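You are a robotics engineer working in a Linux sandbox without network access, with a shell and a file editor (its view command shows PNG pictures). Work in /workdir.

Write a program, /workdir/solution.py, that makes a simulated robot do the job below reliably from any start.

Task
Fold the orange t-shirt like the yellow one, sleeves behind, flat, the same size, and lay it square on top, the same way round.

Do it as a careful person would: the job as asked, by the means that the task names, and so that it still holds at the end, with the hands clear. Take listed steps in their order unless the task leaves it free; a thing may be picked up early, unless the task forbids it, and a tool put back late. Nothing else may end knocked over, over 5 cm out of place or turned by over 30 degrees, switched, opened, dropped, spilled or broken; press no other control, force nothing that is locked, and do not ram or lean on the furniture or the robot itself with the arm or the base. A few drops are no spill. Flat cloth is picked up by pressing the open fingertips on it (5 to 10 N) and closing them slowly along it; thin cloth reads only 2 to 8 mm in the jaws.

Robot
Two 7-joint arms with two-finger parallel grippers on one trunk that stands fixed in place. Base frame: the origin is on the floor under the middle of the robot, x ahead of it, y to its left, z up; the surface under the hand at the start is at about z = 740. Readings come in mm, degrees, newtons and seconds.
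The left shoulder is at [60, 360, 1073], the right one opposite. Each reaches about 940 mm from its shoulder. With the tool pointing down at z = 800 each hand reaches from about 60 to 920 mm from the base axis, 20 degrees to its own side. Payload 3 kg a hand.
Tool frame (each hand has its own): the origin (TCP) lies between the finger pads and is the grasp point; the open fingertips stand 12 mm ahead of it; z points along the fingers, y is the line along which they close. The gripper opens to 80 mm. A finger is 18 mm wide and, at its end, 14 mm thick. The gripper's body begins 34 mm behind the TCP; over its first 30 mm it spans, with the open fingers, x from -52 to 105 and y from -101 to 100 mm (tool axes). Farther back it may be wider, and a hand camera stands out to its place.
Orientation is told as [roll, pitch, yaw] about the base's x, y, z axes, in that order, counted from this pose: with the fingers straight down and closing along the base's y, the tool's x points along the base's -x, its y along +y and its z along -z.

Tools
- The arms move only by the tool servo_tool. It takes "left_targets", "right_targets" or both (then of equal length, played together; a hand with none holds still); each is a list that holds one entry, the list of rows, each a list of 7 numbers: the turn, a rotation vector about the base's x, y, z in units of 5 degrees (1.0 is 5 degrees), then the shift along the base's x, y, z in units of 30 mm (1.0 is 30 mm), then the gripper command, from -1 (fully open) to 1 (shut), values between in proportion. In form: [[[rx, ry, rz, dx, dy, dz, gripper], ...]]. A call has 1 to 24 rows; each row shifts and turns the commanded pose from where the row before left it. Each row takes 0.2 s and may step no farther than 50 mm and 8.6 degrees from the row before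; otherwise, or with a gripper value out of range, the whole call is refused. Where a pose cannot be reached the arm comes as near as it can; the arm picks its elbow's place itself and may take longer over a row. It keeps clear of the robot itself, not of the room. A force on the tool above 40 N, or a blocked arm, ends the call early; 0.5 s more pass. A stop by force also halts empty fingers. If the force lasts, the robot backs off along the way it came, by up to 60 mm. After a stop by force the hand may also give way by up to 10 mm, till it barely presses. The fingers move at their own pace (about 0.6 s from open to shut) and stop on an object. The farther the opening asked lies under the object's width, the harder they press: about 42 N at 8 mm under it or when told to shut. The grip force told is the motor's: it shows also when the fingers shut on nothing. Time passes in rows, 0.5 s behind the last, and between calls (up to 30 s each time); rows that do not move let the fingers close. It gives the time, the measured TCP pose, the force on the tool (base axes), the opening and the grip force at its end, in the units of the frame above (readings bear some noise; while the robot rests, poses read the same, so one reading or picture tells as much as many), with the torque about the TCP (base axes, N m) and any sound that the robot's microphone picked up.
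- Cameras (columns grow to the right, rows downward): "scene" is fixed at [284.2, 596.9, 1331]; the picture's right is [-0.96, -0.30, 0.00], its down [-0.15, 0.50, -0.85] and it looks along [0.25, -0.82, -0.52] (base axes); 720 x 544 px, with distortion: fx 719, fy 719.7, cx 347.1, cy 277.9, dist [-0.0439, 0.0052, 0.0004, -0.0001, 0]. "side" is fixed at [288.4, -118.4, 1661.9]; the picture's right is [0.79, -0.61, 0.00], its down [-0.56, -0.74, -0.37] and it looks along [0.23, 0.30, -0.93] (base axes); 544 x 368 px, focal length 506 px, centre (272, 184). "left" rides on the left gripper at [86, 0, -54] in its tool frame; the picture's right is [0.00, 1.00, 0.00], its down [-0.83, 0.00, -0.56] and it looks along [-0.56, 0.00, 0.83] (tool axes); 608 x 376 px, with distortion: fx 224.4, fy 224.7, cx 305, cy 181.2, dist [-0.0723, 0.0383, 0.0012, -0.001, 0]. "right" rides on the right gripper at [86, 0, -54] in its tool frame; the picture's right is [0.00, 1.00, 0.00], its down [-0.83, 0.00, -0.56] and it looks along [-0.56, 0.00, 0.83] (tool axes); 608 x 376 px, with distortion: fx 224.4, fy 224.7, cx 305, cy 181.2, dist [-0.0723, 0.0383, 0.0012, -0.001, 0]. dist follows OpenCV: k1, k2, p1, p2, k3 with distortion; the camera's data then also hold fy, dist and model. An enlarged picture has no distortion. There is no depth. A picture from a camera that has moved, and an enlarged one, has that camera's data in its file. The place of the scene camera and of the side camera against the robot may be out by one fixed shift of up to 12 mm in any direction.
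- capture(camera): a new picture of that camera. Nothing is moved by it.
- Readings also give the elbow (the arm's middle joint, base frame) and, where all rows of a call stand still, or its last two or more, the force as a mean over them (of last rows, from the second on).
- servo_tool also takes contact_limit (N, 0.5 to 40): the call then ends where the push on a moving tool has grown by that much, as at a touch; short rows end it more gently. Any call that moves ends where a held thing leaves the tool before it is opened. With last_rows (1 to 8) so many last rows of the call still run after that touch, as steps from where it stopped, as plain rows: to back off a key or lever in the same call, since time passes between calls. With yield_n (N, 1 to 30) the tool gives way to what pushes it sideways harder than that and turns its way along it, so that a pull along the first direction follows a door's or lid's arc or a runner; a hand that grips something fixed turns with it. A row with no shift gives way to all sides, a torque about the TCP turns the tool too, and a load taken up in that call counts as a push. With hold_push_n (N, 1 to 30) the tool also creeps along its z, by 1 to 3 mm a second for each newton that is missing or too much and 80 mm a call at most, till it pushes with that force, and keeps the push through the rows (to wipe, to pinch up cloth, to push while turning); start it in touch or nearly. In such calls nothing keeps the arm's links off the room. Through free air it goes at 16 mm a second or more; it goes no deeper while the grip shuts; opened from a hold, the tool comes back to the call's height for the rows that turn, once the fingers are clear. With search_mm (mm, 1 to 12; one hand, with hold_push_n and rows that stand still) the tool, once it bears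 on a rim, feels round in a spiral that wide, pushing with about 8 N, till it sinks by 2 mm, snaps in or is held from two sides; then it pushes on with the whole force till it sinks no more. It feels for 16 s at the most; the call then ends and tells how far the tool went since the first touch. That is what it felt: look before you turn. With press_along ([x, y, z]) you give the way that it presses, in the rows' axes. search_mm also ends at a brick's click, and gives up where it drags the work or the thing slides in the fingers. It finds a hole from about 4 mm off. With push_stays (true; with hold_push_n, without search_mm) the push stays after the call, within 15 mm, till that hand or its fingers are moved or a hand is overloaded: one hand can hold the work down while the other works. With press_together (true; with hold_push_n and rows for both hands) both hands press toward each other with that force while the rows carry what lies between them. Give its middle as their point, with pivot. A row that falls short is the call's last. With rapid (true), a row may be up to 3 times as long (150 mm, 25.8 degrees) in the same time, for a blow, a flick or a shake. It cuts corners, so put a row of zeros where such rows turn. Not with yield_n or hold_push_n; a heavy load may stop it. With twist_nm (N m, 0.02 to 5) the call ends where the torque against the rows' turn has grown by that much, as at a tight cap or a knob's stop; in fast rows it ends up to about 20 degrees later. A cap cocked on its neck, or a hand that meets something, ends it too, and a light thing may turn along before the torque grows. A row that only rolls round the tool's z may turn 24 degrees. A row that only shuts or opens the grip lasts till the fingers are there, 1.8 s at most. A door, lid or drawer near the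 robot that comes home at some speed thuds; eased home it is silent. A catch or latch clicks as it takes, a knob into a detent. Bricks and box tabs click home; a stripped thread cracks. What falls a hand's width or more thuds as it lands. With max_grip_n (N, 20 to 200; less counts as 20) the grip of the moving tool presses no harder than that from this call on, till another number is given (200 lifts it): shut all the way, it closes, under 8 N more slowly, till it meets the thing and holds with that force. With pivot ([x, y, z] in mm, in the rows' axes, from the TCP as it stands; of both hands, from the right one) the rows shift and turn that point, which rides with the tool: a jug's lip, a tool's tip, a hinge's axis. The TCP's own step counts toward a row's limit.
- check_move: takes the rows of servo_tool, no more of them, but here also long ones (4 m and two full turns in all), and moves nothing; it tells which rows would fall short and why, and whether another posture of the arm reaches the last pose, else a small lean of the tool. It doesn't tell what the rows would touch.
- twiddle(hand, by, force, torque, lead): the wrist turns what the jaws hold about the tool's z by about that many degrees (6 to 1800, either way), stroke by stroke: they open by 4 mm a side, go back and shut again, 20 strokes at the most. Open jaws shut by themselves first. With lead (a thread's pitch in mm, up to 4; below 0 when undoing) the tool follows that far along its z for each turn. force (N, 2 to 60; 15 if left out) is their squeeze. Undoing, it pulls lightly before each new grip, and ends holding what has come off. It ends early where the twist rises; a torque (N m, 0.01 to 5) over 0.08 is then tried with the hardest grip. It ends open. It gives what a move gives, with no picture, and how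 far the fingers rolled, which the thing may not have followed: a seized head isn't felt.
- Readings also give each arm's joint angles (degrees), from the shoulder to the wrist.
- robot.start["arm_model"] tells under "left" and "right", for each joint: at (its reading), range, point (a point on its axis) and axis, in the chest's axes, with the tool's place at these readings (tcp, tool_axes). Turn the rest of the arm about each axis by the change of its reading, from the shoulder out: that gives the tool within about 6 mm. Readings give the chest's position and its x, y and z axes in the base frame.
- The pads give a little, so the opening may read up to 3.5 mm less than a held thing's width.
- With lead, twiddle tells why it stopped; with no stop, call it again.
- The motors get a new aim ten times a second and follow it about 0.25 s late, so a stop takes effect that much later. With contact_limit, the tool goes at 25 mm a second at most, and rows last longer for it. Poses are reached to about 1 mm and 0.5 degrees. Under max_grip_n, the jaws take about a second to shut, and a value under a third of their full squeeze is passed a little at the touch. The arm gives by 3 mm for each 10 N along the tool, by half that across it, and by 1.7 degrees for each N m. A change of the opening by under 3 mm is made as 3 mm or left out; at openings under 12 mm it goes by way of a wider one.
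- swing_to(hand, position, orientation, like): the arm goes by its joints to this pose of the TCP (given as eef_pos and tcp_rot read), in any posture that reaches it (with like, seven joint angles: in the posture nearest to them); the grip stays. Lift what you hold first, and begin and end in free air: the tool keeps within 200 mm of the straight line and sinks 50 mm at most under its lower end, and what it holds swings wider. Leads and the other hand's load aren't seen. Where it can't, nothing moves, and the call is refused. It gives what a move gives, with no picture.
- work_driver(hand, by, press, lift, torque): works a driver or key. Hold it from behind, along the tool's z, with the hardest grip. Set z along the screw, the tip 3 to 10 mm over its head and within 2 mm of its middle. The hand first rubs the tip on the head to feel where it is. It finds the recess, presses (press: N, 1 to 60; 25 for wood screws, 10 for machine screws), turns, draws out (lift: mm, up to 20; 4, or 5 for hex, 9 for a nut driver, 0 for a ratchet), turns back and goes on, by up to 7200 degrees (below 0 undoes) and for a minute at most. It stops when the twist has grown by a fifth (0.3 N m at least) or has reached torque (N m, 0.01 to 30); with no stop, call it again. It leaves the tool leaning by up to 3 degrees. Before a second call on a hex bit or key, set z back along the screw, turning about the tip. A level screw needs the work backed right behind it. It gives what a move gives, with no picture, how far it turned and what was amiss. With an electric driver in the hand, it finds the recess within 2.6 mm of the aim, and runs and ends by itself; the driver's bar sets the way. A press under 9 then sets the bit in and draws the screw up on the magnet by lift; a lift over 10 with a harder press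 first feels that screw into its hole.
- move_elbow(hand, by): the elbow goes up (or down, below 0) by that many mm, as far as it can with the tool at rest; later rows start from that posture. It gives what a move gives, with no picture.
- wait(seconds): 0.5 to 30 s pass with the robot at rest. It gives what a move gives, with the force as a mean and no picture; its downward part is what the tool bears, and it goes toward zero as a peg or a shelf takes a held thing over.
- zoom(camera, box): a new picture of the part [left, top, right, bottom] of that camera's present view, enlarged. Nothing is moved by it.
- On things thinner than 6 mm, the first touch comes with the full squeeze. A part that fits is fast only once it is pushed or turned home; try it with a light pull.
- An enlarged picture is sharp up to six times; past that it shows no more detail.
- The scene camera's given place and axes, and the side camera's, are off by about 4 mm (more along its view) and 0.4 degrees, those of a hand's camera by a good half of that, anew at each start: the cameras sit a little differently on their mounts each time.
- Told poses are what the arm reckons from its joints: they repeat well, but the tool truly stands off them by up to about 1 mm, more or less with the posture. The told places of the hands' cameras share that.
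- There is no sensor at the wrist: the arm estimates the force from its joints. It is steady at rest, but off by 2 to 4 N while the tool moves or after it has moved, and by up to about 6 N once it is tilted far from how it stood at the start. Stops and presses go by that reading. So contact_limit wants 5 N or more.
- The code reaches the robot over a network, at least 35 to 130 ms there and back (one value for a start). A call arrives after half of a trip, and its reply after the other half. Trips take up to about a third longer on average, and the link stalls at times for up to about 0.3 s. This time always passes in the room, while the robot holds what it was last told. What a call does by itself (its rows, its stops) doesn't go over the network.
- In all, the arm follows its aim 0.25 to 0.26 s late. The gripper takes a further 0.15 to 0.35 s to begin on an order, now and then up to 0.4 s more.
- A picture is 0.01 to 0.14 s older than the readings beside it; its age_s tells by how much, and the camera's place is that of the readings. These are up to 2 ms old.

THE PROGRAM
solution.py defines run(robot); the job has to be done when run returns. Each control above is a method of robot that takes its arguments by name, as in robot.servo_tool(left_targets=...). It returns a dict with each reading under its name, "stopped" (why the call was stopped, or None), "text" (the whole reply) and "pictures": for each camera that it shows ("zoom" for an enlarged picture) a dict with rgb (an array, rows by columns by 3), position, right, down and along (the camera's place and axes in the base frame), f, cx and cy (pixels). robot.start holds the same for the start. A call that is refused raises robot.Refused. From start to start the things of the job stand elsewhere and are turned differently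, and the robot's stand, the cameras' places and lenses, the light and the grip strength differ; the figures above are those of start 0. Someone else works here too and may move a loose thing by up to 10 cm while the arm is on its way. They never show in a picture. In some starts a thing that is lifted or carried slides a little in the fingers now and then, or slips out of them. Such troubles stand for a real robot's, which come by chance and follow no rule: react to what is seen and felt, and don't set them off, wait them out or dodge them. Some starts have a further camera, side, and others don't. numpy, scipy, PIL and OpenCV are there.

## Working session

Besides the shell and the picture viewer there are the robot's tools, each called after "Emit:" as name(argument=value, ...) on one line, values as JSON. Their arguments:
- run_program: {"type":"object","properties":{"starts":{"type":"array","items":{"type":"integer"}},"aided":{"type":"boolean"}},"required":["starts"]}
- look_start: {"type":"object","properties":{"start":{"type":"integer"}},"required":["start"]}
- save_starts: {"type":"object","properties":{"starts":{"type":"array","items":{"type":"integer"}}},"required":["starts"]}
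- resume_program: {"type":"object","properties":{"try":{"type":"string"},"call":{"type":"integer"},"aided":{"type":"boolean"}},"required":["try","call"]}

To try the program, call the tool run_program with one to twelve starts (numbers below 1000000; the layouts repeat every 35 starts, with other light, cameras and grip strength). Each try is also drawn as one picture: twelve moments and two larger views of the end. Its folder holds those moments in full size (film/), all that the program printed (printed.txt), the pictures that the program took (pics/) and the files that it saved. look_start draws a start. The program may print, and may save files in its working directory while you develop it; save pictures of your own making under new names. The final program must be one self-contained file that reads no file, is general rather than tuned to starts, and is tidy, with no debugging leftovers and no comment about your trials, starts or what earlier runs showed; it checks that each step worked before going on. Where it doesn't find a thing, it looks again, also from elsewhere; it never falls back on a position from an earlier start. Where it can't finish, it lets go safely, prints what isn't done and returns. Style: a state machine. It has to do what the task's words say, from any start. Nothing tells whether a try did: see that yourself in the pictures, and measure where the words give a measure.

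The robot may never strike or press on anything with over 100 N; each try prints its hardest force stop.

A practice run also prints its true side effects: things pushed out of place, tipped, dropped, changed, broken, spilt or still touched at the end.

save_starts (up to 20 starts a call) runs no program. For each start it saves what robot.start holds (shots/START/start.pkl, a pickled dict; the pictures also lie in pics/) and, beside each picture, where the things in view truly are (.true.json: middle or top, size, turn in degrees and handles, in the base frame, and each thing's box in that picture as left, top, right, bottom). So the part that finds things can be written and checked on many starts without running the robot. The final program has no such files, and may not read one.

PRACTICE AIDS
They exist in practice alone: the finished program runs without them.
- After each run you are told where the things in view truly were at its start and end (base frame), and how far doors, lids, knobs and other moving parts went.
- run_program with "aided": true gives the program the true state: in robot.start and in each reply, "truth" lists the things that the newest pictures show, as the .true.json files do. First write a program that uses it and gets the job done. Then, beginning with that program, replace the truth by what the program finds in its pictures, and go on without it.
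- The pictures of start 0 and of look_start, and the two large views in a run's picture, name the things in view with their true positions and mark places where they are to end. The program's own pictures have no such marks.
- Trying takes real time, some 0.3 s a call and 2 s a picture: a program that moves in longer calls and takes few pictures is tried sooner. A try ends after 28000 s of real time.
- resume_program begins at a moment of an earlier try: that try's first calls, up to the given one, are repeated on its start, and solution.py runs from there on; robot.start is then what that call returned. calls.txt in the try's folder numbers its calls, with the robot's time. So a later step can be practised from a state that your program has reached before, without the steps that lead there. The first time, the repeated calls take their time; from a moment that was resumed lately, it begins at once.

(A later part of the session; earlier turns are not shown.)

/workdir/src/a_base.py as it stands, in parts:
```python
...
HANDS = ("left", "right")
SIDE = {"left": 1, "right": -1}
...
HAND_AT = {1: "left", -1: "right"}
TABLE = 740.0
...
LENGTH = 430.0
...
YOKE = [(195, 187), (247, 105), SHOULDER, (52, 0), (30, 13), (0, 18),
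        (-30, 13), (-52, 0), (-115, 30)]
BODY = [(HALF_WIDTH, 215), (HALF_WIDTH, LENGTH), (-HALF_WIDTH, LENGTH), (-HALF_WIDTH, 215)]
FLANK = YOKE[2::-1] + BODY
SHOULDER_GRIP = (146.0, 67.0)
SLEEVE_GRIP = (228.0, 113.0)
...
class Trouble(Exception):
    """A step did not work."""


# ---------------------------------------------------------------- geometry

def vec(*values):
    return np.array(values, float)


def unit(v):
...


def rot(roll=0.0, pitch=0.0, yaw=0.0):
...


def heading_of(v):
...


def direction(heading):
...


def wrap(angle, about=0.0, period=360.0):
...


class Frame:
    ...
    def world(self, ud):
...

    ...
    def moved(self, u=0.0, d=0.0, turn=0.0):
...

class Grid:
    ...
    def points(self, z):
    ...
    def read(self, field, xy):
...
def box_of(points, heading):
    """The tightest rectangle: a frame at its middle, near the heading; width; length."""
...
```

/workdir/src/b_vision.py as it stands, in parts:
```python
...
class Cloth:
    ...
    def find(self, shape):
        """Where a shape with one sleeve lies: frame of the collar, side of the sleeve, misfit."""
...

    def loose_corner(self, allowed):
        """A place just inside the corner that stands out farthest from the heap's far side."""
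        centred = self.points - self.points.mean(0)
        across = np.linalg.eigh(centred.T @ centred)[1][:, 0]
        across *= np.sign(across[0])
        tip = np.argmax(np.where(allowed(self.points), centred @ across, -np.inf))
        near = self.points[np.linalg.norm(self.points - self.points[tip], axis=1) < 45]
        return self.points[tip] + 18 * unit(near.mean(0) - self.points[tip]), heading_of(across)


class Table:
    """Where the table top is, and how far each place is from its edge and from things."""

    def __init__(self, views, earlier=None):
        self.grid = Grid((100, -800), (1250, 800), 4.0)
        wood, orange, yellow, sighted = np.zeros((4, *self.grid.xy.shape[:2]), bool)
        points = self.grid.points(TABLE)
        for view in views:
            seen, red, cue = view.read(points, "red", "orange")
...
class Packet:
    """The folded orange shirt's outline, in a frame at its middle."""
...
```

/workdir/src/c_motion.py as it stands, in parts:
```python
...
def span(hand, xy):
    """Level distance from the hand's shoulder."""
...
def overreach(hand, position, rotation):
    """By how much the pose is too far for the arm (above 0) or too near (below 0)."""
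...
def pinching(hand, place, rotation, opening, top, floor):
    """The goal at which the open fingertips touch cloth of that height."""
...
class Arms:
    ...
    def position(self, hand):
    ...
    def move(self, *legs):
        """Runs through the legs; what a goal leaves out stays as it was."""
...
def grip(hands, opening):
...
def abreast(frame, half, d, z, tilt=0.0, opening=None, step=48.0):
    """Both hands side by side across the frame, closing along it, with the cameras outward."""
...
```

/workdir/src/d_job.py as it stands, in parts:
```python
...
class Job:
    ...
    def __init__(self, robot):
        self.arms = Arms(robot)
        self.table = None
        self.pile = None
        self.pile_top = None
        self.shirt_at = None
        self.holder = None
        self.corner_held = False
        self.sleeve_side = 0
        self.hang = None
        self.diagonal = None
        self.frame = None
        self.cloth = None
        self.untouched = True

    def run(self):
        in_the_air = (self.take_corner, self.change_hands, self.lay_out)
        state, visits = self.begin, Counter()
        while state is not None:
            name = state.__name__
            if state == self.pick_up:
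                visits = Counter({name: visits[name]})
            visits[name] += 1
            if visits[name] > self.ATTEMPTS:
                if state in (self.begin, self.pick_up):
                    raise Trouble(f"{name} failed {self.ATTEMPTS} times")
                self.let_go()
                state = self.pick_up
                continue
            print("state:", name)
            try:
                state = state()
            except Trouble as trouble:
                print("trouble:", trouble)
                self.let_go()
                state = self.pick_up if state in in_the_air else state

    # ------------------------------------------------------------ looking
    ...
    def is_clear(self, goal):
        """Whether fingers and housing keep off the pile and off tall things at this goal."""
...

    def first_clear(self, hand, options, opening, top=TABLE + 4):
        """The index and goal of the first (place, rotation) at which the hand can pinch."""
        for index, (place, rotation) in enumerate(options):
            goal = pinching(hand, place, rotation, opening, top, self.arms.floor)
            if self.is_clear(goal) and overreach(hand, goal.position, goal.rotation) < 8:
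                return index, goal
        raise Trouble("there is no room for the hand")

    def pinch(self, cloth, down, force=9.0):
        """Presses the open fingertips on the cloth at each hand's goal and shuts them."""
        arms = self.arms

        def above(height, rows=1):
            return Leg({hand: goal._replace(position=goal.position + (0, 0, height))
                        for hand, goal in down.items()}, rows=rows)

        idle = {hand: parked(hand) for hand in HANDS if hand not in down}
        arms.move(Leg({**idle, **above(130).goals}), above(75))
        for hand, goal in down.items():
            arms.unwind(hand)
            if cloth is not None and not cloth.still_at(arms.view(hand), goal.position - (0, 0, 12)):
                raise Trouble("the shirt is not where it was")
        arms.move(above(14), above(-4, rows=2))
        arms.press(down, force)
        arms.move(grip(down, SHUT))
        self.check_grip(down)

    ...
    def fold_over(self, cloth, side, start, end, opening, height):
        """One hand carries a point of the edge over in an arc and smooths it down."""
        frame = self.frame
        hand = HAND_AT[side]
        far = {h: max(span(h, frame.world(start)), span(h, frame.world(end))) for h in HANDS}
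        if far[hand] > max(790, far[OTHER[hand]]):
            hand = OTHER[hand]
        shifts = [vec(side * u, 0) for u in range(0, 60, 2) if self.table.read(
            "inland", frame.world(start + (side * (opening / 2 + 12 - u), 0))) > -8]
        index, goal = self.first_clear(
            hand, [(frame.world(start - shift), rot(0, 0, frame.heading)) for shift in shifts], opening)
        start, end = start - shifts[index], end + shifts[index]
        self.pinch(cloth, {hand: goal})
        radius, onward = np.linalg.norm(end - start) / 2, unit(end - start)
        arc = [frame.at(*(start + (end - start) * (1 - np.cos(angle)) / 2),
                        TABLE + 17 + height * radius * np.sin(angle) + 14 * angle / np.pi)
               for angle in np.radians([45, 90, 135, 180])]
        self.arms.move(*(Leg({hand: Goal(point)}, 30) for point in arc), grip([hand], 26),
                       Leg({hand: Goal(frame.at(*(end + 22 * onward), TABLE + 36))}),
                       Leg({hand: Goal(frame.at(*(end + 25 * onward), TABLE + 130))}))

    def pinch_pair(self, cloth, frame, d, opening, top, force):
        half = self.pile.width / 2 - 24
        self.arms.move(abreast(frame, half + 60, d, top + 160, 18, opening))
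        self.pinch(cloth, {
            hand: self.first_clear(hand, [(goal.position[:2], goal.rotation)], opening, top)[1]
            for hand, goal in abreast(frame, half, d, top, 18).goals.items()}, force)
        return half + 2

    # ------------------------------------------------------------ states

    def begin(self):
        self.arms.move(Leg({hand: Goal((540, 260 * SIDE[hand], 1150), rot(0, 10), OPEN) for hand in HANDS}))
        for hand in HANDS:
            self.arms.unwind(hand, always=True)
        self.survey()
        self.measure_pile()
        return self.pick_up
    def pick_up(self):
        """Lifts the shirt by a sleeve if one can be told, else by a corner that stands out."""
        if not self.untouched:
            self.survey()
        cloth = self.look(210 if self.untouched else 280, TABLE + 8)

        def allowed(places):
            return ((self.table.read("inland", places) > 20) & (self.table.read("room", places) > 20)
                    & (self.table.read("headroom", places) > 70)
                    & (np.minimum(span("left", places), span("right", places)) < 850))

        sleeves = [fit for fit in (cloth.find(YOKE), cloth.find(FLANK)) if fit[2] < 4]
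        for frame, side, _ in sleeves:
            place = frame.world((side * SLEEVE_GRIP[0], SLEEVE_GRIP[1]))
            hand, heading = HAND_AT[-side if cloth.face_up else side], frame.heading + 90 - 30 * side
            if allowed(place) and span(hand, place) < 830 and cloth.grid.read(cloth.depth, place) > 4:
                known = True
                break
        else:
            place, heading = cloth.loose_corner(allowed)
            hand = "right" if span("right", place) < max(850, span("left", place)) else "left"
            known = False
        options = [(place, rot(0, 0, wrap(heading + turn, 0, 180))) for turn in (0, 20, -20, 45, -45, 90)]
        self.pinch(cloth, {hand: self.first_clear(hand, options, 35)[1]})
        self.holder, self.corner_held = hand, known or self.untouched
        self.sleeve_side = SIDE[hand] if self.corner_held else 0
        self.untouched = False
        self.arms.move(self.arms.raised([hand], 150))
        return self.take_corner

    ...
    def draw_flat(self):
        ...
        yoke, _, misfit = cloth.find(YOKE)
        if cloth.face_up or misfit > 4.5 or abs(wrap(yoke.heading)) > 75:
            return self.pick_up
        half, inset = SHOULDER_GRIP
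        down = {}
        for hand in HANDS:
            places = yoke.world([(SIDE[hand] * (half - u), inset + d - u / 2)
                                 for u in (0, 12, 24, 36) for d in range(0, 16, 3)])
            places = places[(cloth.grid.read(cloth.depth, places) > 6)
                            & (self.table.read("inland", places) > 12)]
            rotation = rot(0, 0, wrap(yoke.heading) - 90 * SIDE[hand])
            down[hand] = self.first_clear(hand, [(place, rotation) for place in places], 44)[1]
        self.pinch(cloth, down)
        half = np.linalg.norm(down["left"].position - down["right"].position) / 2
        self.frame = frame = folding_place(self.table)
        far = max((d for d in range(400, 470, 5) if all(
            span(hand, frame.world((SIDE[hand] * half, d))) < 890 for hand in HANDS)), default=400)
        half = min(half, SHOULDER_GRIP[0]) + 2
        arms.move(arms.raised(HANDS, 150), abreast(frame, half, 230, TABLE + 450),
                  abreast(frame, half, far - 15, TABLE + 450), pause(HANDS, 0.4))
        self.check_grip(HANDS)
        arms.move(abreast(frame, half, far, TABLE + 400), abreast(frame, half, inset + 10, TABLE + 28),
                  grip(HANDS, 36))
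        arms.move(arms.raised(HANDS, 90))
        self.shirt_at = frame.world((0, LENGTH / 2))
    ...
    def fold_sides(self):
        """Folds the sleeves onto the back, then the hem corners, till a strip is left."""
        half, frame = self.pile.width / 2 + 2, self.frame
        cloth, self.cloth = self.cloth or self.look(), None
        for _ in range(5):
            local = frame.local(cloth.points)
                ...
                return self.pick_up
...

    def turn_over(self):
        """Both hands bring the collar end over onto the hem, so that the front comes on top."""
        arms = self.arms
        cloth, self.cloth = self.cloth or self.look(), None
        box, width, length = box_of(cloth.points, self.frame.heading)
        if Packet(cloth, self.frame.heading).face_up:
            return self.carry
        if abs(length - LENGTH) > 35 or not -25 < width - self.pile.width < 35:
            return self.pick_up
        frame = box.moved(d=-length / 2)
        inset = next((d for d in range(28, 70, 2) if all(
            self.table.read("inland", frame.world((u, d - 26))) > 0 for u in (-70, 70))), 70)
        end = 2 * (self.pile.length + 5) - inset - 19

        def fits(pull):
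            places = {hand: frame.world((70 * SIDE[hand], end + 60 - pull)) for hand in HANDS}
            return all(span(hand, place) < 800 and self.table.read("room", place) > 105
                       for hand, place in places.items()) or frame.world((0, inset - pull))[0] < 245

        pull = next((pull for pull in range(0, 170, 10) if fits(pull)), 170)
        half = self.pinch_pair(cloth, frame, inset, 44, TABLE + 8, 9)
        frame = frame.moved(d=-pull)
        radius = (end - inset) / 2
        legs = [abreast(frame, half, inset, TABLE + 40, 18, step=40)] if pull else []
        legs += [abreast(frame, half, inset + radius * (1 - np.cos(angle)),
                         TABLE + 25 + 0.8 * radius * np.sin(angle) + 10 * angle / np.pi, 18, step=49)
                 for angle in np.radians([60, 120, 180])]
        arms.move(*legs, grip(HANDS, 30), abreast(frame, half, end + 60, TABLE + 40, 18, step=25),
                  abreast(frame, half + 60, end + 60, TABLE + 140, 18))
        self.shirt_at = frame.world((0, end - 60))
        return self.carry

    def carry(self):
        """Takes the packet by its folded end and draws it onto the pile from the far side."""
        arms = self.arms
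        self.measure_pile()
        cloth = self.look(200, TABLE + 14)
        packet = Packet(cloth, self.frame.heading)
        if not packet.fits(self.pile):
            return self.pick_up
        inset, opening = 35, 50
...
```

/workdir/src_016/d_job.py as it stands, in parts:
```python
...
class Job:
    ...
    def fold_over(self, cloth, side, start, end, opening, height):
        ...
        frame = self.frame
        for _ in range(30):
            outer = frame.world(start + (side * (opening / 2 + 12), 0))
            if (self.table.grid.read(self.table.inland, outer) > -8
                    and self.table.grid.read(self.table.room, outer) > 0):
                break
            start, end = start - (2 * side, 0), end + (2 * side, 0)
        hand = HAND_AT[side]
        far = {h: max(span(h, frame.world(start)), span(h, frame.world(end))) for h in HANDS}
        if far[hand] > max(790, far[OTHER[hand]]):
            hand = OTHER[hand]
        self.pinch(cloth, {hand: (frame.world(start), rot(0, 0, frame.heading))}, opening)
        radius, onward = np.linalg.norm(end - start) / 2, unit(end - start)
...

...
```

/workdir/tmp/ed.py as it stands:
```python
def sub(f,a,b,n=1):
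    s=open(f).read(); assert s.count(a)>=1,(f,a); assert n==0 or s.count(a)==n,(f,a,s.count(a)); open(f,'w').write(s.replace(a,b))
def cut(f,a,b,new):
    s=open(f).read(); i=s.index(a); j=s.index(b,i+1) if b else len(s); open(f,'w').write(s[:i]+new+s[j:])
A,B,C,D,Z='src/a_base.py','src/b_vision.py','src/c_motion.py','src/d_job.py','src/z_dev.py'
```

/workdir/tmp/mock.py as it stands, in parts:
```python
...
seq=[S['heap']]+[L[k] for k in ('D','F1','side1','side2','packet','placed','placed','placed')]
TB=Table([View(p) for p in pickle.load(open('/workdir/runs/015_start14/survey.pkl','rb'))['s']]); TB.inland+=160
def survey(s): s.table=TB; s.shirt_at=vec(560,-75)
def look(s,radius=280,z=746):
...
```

```bash
cd /workdir && python - <<'E'
exec(open('tmp/ed.py').read())
sub(A,'FLANK = YOKE[2::-1] + BODY','FLANK = BODY[::-1] + YOKE[:3]')
sub(A,'''    """A step did not work."""
''','''    """A step did not work."""


class Spoilt(Trouble):
    """The shirt lies so that the step cannot be tried again."""
''')
cut(B,'    def loose_corner(','class Table','''    def loose_corners(self):
        """Places just inside corners that stand out, with their headings; the far side first."""
        centred = self.points - self.points.mean(0)
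        across = np.linalg.eigh(centred.T @ centred)[1][:, 0]
        far_side = wrap(heading_of(across), 0, 180)
        for heading in far_side + vec(0, 90, -90, 180, 45, -45, 135, -135):
            tip = self.points[np.argmax(centred @ direction(heading))]
            near = self.points[np.linalg.norm(self.points - tip, axis=1) < 45]
            yield tip + 18 * unit(near.mean(0) - tip), heading


''')
sub(D,'''                state = self.pick_up if state in in_the_air else state
''','''                if isinstance(trouble, Spoilt) or state in in_the_air:
                    state = self.pick_up
''')
cut(D,'    def first_clear(','    def pinch(self','''    def pinch_goal(self, hand, place, rotation, opening, top=TABLE + 4):
        """The goal for a pinch at this place, or None where the hand has no room."""
        goal = pinching(hand, place, rotation, opening, top, self.arms.floor)
        in_reach = overreach(hand, goal.position, goal.rotation) < 8
        return goal if in_reach and self.table.read("inland", place) > 5 and self.is_clear(goal) else None

''')
cut(D,'        shifts = [vec(side * u, 0)','        radius, onward =','''        for _ in range(30):
            outer = frame.world(start + (side * (opening / 2 + 12), 0))
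            goal = self.pinch_goal(hand, frame.world(start), rot(0, 0, frame.heading), opening)
            if goal and self.table.read("inland", outer) > -8:
                break
            shift = vec(2 * side, 0) if span(hand, frame.world(start)) < 840 else vec(0, 2)
            start, end = start - shift, end + shift * (1, -1)
        else:
            raise Spoilt("there is no room for the hand")
        self.pinch(cloth, {hand: goal})
''')
cut(D,'    def pinch_pair(','    # ------------------------------------------------------------ states','''    def pinch_pair(self, cloth, frame, d, opening, top, force):
        """Both hands pinch the strip or the packet near its sides; gives half their distance."""
        half = self.pile.width / 2 - 24
        down = {hand: self.pinch_goal(hand, goal.position[:2], goal.rotation, opening, top)
                for hand, goal in abreast(frame, half, d, top, 18).goals.items()}
        if None in down.values():
            raise Spoilt("there is no room for the hands")
        self.arms.move(abreast(frame, half + 60, d, top + 160, 18, opening))
        self.pinch(cloth, down, force)
        return half + 2

''')
cut(D,'        def allowed(places):','        self.holder, self.corner_held = hand, known','''        options = []
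        for frame, side, misfit in (cloth.find(YOKE), cloth.find(FLANK)):
            place = frame.world((side * SLEEVE_GRIP[0], SLEEVE_GRIP[1]))
            if misfit < 4 and cloth.grid.read(cloth.depth, place) > 4:
                hand = HAND_AT[-side if cloth.face_up else side]
                options.append((hand, place, frame.heading + 90 - 30 * side, True))
        for place, heading in cloth.loose_corners():
            hand = "right" if span("right", place) < max(830, span("left", place)) else "left"
            options.append((hand, place, heading, False))
        for hand, place, heading, known in options:
            goals = [self.pinch_goal(hand, place, rot(0, 0, wrap(heading + turn, 0, 180)), 35)
                     for turn in (0, 20, -20, 45, -45, 90)]
            tried = sum(np.linalg.norm(place - other) < 20 for other in self.tried)
            if any(goals) and tried < 2:
                break
        else:
            raise Trouble("there is no corner to take")
        self.tried.append(place)
        self.pinch(cloth, {hand: next(filter(None, goals))})
        self.tried = []
''')
sub(D,"cloth = self.look(210 if self.untouched else 280, TABLE + 8)\n\n","cloth = self.look(210 if self.untouched else 280, TABLE + 8)\n")
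sub(D,'''        self.untouched = True
''','''        self.untouched = True
        self.tried = []
''')
sub(D,'''            places = places[(cloth.grid.read(cloth.depth, places) > 6)
                            & (self.table.read("inland", places) > 12)]
            rotation = rot(0, 0, wrap(yoke.heading) - 90 * SIDE[hand])
            down[hand] = self.first_clear(hand, [(place, rotation) for place in places], 44)[1]
''','''            rotation = rot(0, 0, wrap(yoke.heading) - 90 * SIDE[hand])
            goals = (self.pinch_goal(hand, place, rotation, 44)
                     for place in places[cloth.grid.read(cloth.depth, places) > 6])
            down[hand] = next(filter(None, goals), None)
        if None in down.values():
            raise Spoilt("there is no room for the hands")
''')
cut(D,'    def turn_over(self):','    def carry(self):','''    def turn_over(self):
        """Both hands bring the collar end over onto the hem, so that the front comes on top."""
        arms = self.arms
        cloth, self.cloth = self.cloth or self.look(), None
        if Packet(cloth, self.frame.heading).face_up:
            return self.carry
        box, width, length = box_of(cloth.points, self.frame.heading)
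        if not -90 < length - LENGTH < 35 or not -25 < width - self.pile.width < 35:
            raise Spoilt("the strip is out of shape")
        frame, inset = box.moved(d=-length / 2), 28
        overhang = -self.table.read("inland", frame.world([(-70, 0), (0, 0), (70, 0)])).min()
        if overhang > 4:
            return self.push_inland(cloth, frame, overhang)
        end = length - LENGTH + 2 * self.pile.length - inset - 15

        def fits(d, z):
            goals = abreast(frame, 72, d, z, 18, 30).goals
            return all(self.is_clear(goal) and span(hand, goal.position) < 800
                       for hand, goal in goals.items())

        pulls = [pull for pull in range(0, 200, 10) if frame.world((0, inset - pull))[0] > 250] or [0]
        pull = next((pull for pull in pulls if fits(end + 60 - pull, TABLE + 35)), pulls[-1])
        rise = next((rise for rise in range(0, 40, 4) if fits(end + 35 - pull, TABLE + 35 + rise)), 0)
        onward = next((d for d in (60, 50, 40) if fits(end + d - pull, TABLE + 40 + rise)), 35)
        half = self.pinch_pair(cloth, frame, inset, 44, TABLE + 8, 9)
        frame = frame.moved(d=-pull)
        radius = (end - inset) / 2
        legs = [abreast(frame, half, inset, TABLE + 40, 18, step=40)] if pull else []
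        legs += [abreast(frame, half, inset + radius * (1 - np.cos(angle)),
                         TABLE + 25 + 0.8 * radius * np.sin(angle) + (10 + rise) * angle / np.pi, 18, step=49)
                 for angle in np.radians([60, 120, 180])]
        arms.move(*legs, grip(HANDS, 30), abreast(frame, half, end + onward, TABLE + 40 + rise, 18, step=25),
                  abreast(frame, half + 60, end + onward, TABLE + 140, 18))
        self.shirt_at = frame.world((0, end - 60))
        return self.carry

    def push_inland(self, cloth, frame, overhang):
        """Draws a collar end that hangs over the table's edge onto the table."""
        d = overhang + 50
        half = self.pinch_pair(cloth, frame, d, 40, TABLE + 10, 10)
        self.arms.move(abreast(frame, half, d + 10, TABLE + 45, 18),
                       abreast(frame, half, d + overhang + 35, TABLE + 40, 18, step=25), grip(HANDS, 36),
                       abreast(frame, half + 20, d + overhang + 35, TABLE + 140, 18))
        return self.turn_over

''')
sub(D,"self.pile.width / 2 + 2, self.frame","self.pile.width / 2 + 4, self.frame")
E
sed -i 's/TB.inland+=160/TB.inland+=160; Job.is_clear=lambda *a:True/' tmp/mock.py; python tmp/mock.py 2>&1 | tail -8; sed -n 78,90p runs/017_start468/calls.txt | tr '\n' ';'; sed -n 86,104p runs/017_start469/calls.txt | tr '\n' ';'
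```

```text
state: check_flat
state: fold_sides
state: turn_over
state: carry
state: check_pile
packet: [-2. -6.] 3.9 195 205
The orange t-shirt lies folded on the pile.
114.80000000000005
78 152.2 s servo_tool;79 155.0 s servo_tool;80 157.7 s servo_tool;81 157.8 s capture;82 160.8 s servo_tool;83 163.9 s servo_tool;84 164.0 s capture;85 164.0 s capture;86 165.0 s servo_tool;87 165.9 s servo_tool;88 167.0 s servo_tool;89 168.0 s servo_tool;90 168.9 s servo_tool;86 163.9 s capture;87 167.3 s servo_tool;88 167.3 s capture;89 171.2 s servo_tool;90 173.3 s servo_tool;91 173.3 s capture;92 173.4 s capture;93 174.8 s servo_tool;94 175.6 s servo_tool;95 176.3 s servo_tool;96 181.9 s servo_tool;97 184.6 s servo_tool;98 188.2 s servo_tool;99 194.9 s servo_tool;100 196.1 s servo_tool;101 197.9 s servo_tool;102 202.3 s servo_tool;103 202.3 s capture;
```

```bash
cd /workdir; cat mk.sh; wc src/*.py; cat src/a_base.py src/b_vision.py
```

```text
cd /workdir; cat src/a_base.py src/b_vision.py src/c_motion.py src/d_job.py $@ > solution.py; python -m pyflakes solution.py 2>/dev/null; python -c "exec(compile(open('solution.py').read().replace(\"open('log.txt', 'w')\",'None'),'s','exec'))"
  174   702  5835 src/a_base.py
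  222  1350 10649 src/b_vision.py
  295  1693 13460 src/c_motion.py
  472  2704 23783 src/d_job.py
   52   388  3373 src/z_dev.py
 1215  6837 57100 total
"""Fold the orange t-shirt like the yellow one and lay it on the pile.

The shirt is hung up by a sleeve and the opposite hem corner, which shakes it out, and is
laid down. It is then taken by the shoulders and drawn flat, face down. Sleeves and sides
are folded onto its back, the collar end is turned over onto the hem, and both hands carry
the packet to the pile. The hand cameras check the outcome of every step.

Lengths are in mm, angles in degrees, forces in N.
"""
import re
from collections import Counter, namedtuple

import cv2
import numpy as np
from scipy import ndimage, optimize
from scipy.spatial.transform import Rotation

HANDS = ("left", "right")
SIDE = {"left": 1, "right": -1}
OTHER = {"left": "right", "right": "left"}
HAND_AT = {1: "left", -1: "right"}
TABLE = 740.0
TALL = TABLE + 86

# The flat shirt as (u, d): u across from its middle, d from the collar tips to the hem.
LENGTH = 430.0
HALF_WIDTH = 160.0
SHOULDER = (132.0, 38.0)
YOKE = [(195, 187), (247, 105), SHOULDER, (52, 0), (30, 13), (0, 18),
        (-30, 13), (-52, 0), (-115, 30)]
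BODY = [(HALF_WIDTH, 215), (HALF_WIDTH, LENGTH), (-HALF_WIDTH, LENGTH), (-HALF_WIDTH, 215)]
FLANK = BODY[::-1] + YOKE[:3]
SHOULDER_GRIP = (146.0, 67.0)
SLEEVE_GRIP = (228.0, 113.0)
DIAGONAL = (425.0, 525.0)


class Trouble(Exception):
    """A step did not work."""


class Spoilt(Trouble):
    """The shirt lies so that the step cannot be tried again."""


# ---------------------------------------------------------------- geometry

def vec(*values):
    return np.array(values, float)


def unit(v):
    return np.asarray(v, float) / np.linalg.norm(v)


def rot(roll=0.0, pitch=0.0, yaw=0.0):
    return Rotation.from_euler("xyz", [roll, pitch, yaw], degrees=True)


def heading_of(v):
    return float(np.degrees(np.arctan2(v[1], v[0])))


def direction(heading):
    return vec(np.cos(np.radians(heading)), np.sin(np.radians(heading)))


def wrap(angle, about=0.0, period=360.0):
    return (angle - about + period / 2) % period - period / 2 + about


class Frame:
    """Axes on the table: d runs along the heading and u to the left of it."""

    def __init__(self, origin, heading):
        self.origin = np.array(origin[:2], float)
        self.heading = float(heading)
        self.axes = np.array([direction(heading + 90), direction(heading)])

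    def world(self, ud):
        return self.origin + np.asarray(ud, float) @ self.axes

    def local(self, xy):
        return (np.asarray(xy, float)[..., :2] - self.origin) @ self.axes.T

    def at(self, u, d, z):
        return vec(*self.world((u, d)), z)

    def moved(self, u=0.0, d=0.0, turn=0.0):
        return Frame(self.world((u, d)), self.heading + turn)


class Grid:
    """A level raster of points in the base frame."""

    def __init__(self, low, high, step):
        self.low, self.step = vec(*low), step
        ranges = [np.arange(a, b, step) for a, b in zip(low, high)]
        self.xy = np.stack(np.meshgrid(*ranges, indexing="ij"), -1).astype(float)

    @classmethod
    def around(cls, centre, radius, step=2.0):
        return cls(vec(*centre[:2]) - radius, vec(*centre[:2]) + radius, step)

    def points(self, z):
        return np.dstack([self.xy, np.full(self.xy.shape[:2], z)])

    def read(self, field, xy):
        index = np.moveaxis((np.asarray(xy, float) - self.low) / self.step, -1, 0)
        values = ndimage.map_coordinates(field, index.reshape(2, -1), order=1, mode="nearest")
        return values.reshape(index.shape[1:])

    def depth(self, mask):
        """Signed distance to the mask's outline, positive inside."""
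        inside, outside = (cv2.distanceTransform(np.uint8(m), cv2.DIST_L2, 5)
                           for m in (mask, ~mask))
        return np.clip(np.where(mask, inside - 0.5, 0.5 - outside), -1e3, 1e3) * self.step

    def area(self, mask):
        return np.count_nonzero(mask) * self.step ** 2


def opened(mask, size):
    kernel = cv2.getStructuringElement(cv2.MORPH_ELLIPSE, (size, size))
    return cv2.morphologyEx(np.uint8(mask), cv2.MORPH_OPEN, kernel) > 0


def grown(mask, size):
    kernel = cv2.getStructuringElement(cv2.MORPH_ELLIPSE, (size, size))
    return cv2.dilate(np.uint8(mask), kernel) > 0


def largest(mask):
    labels, count = ndimage.label(mask)
    if count == 0:
        return mask
    return labels == 1 + np.argmax(np.bincount(labels.ravel())[1:])


def hull(mask):
    filled = np.zeros(mask.shape, np.uint8)
    if mask.any():
        cv2.fillConvexPoly(filled, cv2.convexHull(cv2.findNonZero(np.uint8(mask))), 1)
    return filled > 0


def box_of(points, heading):
    """The tightest rectangle: a frame at its middle, near the heading; width; length."""
    angle = cv2.minAreaRect(np.float32(points))[2]
    frame = Frame(points[0], wrap(angle, heading, 90))
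    local = frame.local(points)
    low, high = local.min(0), local.max(0)
    return frame.moved(*(low + high) / 2), *(high - low)


def trace(corners, spacing=12.0):
    """Points along an outline that has the cloth on its right, with outward normals."""
    points, normals = [], []
    for a, b in zip(np.array(corners[:-1], float), np.array(corners[1:], float)):
        count = max(1, round(np.linalg.norm(b - a) / spacing))
        along = unit(b - a)
        points += [a + (b - a) * (k + 0.5) / count for k in range(count)]
        normals += [(-along[1], along[0])] * count
    return np.array(points), np.array(normals)


def fit_outline(grid, depth, outline, frame):
    """Slides and turns the frame till the outline lies on the mask's edge."""
    def misfit(change):
        return grid.read(depth, frame.moved(*change).world(outline))

    best = optimize.least_squares(misfit, np.zeros(3), loss="cauchy", f_scale=4.0,
                                  x_scale=(1, 1, 0.3))
    return frame.moved(*best.x), np.abs(best.fun)


# ---------------------------------------------------------------- vision

class View:
    """A hand camera's picture as colour cues.

    red is 0 for wood and for grey things, high for orange and low for yellow and green;
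    warm is higher for wood than for grey things, and highest for dyed cloth;
    rich is high where a warm colour is also bright, as on the table against the floor;
    orange is above 0 on the shirt as it lies on the table;
    dyed is above 0 on the shirt as it hangs before the walls, however dark it is.
    """

    def __init__(self, picture, neutral=None):
        self.picture = picture
        smooth = cv2.GaussianBlur(np.float32(picture["rgb"]), (0, 0), 0.8)
        r, g, b = np.log(smooth + 4).transpose(2, 0, 1)
        red = r - g + 0.6 * np.maximum(b - g, -0.75)
        rich = np.log(np.maximum(smooth[..., 0] - smooth[..., 2], 4))
        self.neutral = np.median(red) if neutral is None else neutral
        red -= self.neutral
        self.cues = {"red": red, "warm": r - b, "rich": rich,
                     "orange": np.minimum.reduce([red - 0.15, (r - b - 0.7) / 2, r - 3.4]),
                     "dyed": np.minimum(r - g - self.neutral - 0.46, (r - b - 1.0) / 2)}

    def read(self, points, *names):
        """Which of the points the fingers leave in sight, and the named cues there."""
        pic = self.picture
        ray = np.asarray(points, float) - pic["position"]
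        x, y, z = (ray @ np.asarray(pic[axis]) for axis in ("right", "down", "along"))
        ahead = z > 1
        x, y = x / np.where(ahead, z, 1), y / np.where(ahead, z, 1)
        r2 = x * x + y * y
        hidden = (y > 0.72) | ((y > 0.22) & (abs(x) > 0.27) & (abs(x) < 0.62 + y))
        k1, k2, p1, p2, k3 = pic.get("dist", (0, 0, 0, 0, 0))
        scale = 1 + r2 * (k1 + r2 * (k2 + r2 * k3))
        col = pic["cx"] + pic["f"] * (x * scale + 2 * p1 * x * y + p2 * (r2 + 2 * x * x))
        row = pic["cy"] + pic.get("fy", pic["f"]) * (
            y * scale + p1 * (r2 + 2 * y * y) + 2 * p2 * x * y)
        rows, cols = pic["rgb"].shape[:2]
        seen = (ahead & ~hidden & (r2 < 3) & (col > 1) & (col < cols - 2)
                & (row > 1) & (row < rows - 2))
        return seen, *(ndimage.map_coordinates(self.cues[name], [row, col], order=1,
                                               mode="nearest") for name in names)


def is_pile(red):
    return red < -0.12


class Cloth:
    """The orange shirt as it lies, seen from above."""

    def __init__(self, view, centre, z):
        self.grid = Grid.around(centre, 400)
        seen, orange = view.read(self.grid.points(z), "orange")
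        self.orange = largest(opened(seen & (orange > 0), 3))
        self.mask = ndimage.binary_fill_holes(self.orange)
        self.face_up = self.shows_print(self.mask)
        self.area = self.grid.area(self.mask)
        self.points = self.grid.xy[self.mask]
        self.depth = self.grid.depth(self.mask)
        self.whole = not (grown(self.mask, 5) & ~ndimage.binary_erosion(seen)).any()

    def shows_print(self, within):
        return self.grid.area(opened(within & ~self.orange, 11)) > 1200

    def middle(self):
        return (self.points.min(0) + self.points.max(0)) / 2

    def still_at(self, view, place):
        """Whether a close view shows cloth and bare table round the place as before."""
        near = np.linalg.norm(self.grid.xy - place[:2], axis=-1) < 70
        seen, orange = view.read(self.grid.points(place[2])[near], "orange")
        cloth = seen & self.orange[near] & (self.depth[near] > 10)
        bare = seen & (self.depth[near] < -25)
        changed = (cloth & (orange <= 0)) | (bare & (orange > 0))
        return changed.sum() <= 0.3 * (cloth | bare).sum()

    def find(self, shape):
        """Where a shape with one sleeve lies: frame of the collar, side of the sleeve, misfit."""
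        coarse = self.grid.xy[::4, ::4][self.depth[::4, ::4] > -30]
        origins = coarse[abs(self.grid.read(self.depth, coarse)) < 30]
        points, normals = trace(shape, 24)
        probes = np.vstack([points - 10 * normals, points + 10 * normals])
        wanted = np.repeat([10.0, -10.0], len(points))
        found = []
        for side in (1, -1):
            scores = []
            for heading in range(0, 360, 4):
                places = origins[:, None] + Frame((0, 0), heading).world(probes * (side, 1))
                cost = np.minimum(abs(self.grid.read(self.depth, places) - wanted), 15).mean(1)
                scores.append((cost.min(), heading, origins[np.argmin(cost)]))
            _, heading, origin = min(scores, key=lambda score: score[0])
            outline = trace(shape, 8)[0] * (side, 1)
            frame, errors = fit_outline(self.grid, self.depth, outline, Frame(origin, heading))
            found.append((frame, side, np.minimum(errors, 15).mean()))
        return min(found, key=lambda fit: fit[2])

    def find_body(self, guess):
        """Frame of the collar from the sides and the hem, and the misfit of each point."""
        return fit_outline(self.grid, self.depth, trace(BODY, 10)[0], guess)

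    def loose_corners(self):
        """Places just inside corners that stand out, with their headings; the far side first."""
        centred = self.points - self.points.mean(0)
        across = np.linalg.eigh(centred.T @ centred)[1][:, 0]
        far_side = wrap(heading_of(across), 0, 180)
        for heading in far_side + vec(0, 90, -90, 180, 45, -45, 135, -135):
            tip = self.points[np.argmax(centred @ direction(heading))]
            near = self.points[np.linalg.norm(self.points - tip, axis=1) < 45]
            yield tip + 18 * unit(near.mean(0) - tip), heading


class Table:
    """Where the table top is, and how far each place is from its edge and from things."""

    def __init__(self, views, earlier=None):
        self.grid = Grid((100, -800), (1250, 800), 4.0)
        wood, orange, yellow, sighted = np.zeros((4, *self.grid.xy.shape[:2]), bool)
        points = self.grid.points(TABLE)
        for view in views:
            seen, red, cue = view.read(points, "red", "orange")
            orange |= opened(seen & (cue > 0), 5)
            yellow |= opened(seen & is_pile(red), 5)
            sighted |= seen
        orange = hull(largest(orange))
        for view in views:
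            wood |= self.bare_wood(grown(orange, 61), *view.read(points, "red", "warm", "rich"))
        top = earlier.inland > 0 if earlier else hull(opened(wood, 7) | orange)
        covered = top & sighted & ~wood
        pile = largest(opened(covered & yellow, 15))
        # Narrow patches that are not wood are the arms' shadows.
        others = covered & ~grown(orange, 11) & ~grown(pile, 15)
        tall = opened(others, 11) & grown(opened(others, 27), 21)
        self.inland = self.grid.depth(top)
        self.room = self.grid.depth(~(tall | (grown(pile, 9) & ~wood)))
        self.headroom = self.grid.depth(~tall)
        self.shirt, self.pile = self.grid.xy[orange], self.grid.xy[pile]

    def read(self, field, xy):
        return self.grid.read(getattr(self, field), np.asarray(xy, float)[..., :2])

    @staticmethod
    def bare_wood(seed, seen, red, warm, rich):
        """The plain surface that spreads from the seed without crossing a sharp edge."""
        plain = seen & (abs(red) < 0.09)
        if np.count_nonzero(plain & seed) < 200:
            return np.zeros_like(seen)
        for cue, lowest in ((warm, -0.3), (rich, -0.55)):
            slope = ndimage.gaussian_gradient_magnitude(cue, 1.2)
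            plain = plain & (cue > np.median(cue[plain & seed]) + lowest) & (slope < 0.03)
        labels, _ = ndimage.label(opened(plain, 5))
        share = np.bincount(labels[seed], minlength=2)[1:]
        return grown(np.isin(labels, 1 + np.flatnonzero(share > 0.3 * share.max())), 5) & seen


class Square:
    """A folded shirt's outline: a frame at its middle that heads to the collar, and its size."""

    def __init__(self, points):
        box = box_of(points, 0.0)[0]
        self.frame = max((box.moved(turn=turn) for turn in (0, 90, 180, -90)),
                         key=lambda frame: self.notch(frame.local(points)))
        self.frame = Frame(self.frame.origin, wrap(self.frame.heading))
        self.width, self.length = np.ptp(self.frame.local(points), axis=0)

    @staticmethod
    def notch(local):
        """How far the middle of the far end lies behind the points either side of it."""
        def end(u):
            return local[abs(local[:, 0] - u) < 12, 1].max(initial=0.0)
        return min(end(52), end(-52)) - end(0) + 0.05 * (np.ptp(local[:, 1]))


class Packet:
    """The folded orange shirt's outline, in a frame at its middle."""

    def __init__(self, cloth, heading):
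        self.frame, self.width, self.length = box_of(cloth.points, heading)
        outline = hull(cloth.mask)
        self.face_up = cloth.shows_print(outline)
        self.filled = cloth.grid.area(outline) / (self.width * self.length)

    def fits(self, pile):
        return (self.face_up and self.filled > 0.82 and -22 < self.width - pile.width < 28
                and -15 < self.length - pile.length < 34)


def yellow_points(view, centre, z):
    grid = Grid.around(centre, 260, 1.5)
    seen, red, rich = view.read(grid.points(z), "red", "rich")
    pile = largest(opened(seen & is_pile(red), 7))
    if grid.area(pile) < 15000:
        return None
    top = largest(opened(pile & (rich > np.median(rich[pile]) - 0.7), 7))
    return grid.xy[top] if not (grown(top, 5) & ~seen).any() else None


def lowest_tip(views, top):
    """The lowest tip of the cloth that hangs from top, where all views agree on cloth.

    Of two tips that hang about as low, the one nearer the plumb line is the hem corner.
    """
    ranges = np.arange(-140, 141, 3.5), np.arange(-140, 141, 3.5), np.arange(-570, -140, 3.0)
    points = top + np.stack(np.meshgrid(*ranges, indexing="ij"), -1)
    solid = np.ones(points.shape[:3], bool)
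    sightings = np.zeros(points.shape[:3], int)
    for view in views:
        seen, dyed = view.read(points[solid], "dyed")
        orange = seen & (dyed > 0)
        sightings[solid] += orange
        solid[solid] = orange | ~seen
    cloth = points[largest(ndimage.binary_opening(sightings * solid >= 3, np.ones((2, 2, 2))))]
    if len(cloth) < 2000:
        raise Trouble("no hanging shirt in sight")
    aside = np.linalg.norm(cloth[:, :2] - top[:2], axis=1)
    tip = cloth[np.argmin(cloth[:, 2] + 0.4 * aside)]
    near = cloth[np.linalg.norm(cloth - tip, axis=1) < 25]
    bottom = near[:, 2].min()
    return vec(*near[near[:, 2] < bottom + 7, :2].mean(0), bottom)
```

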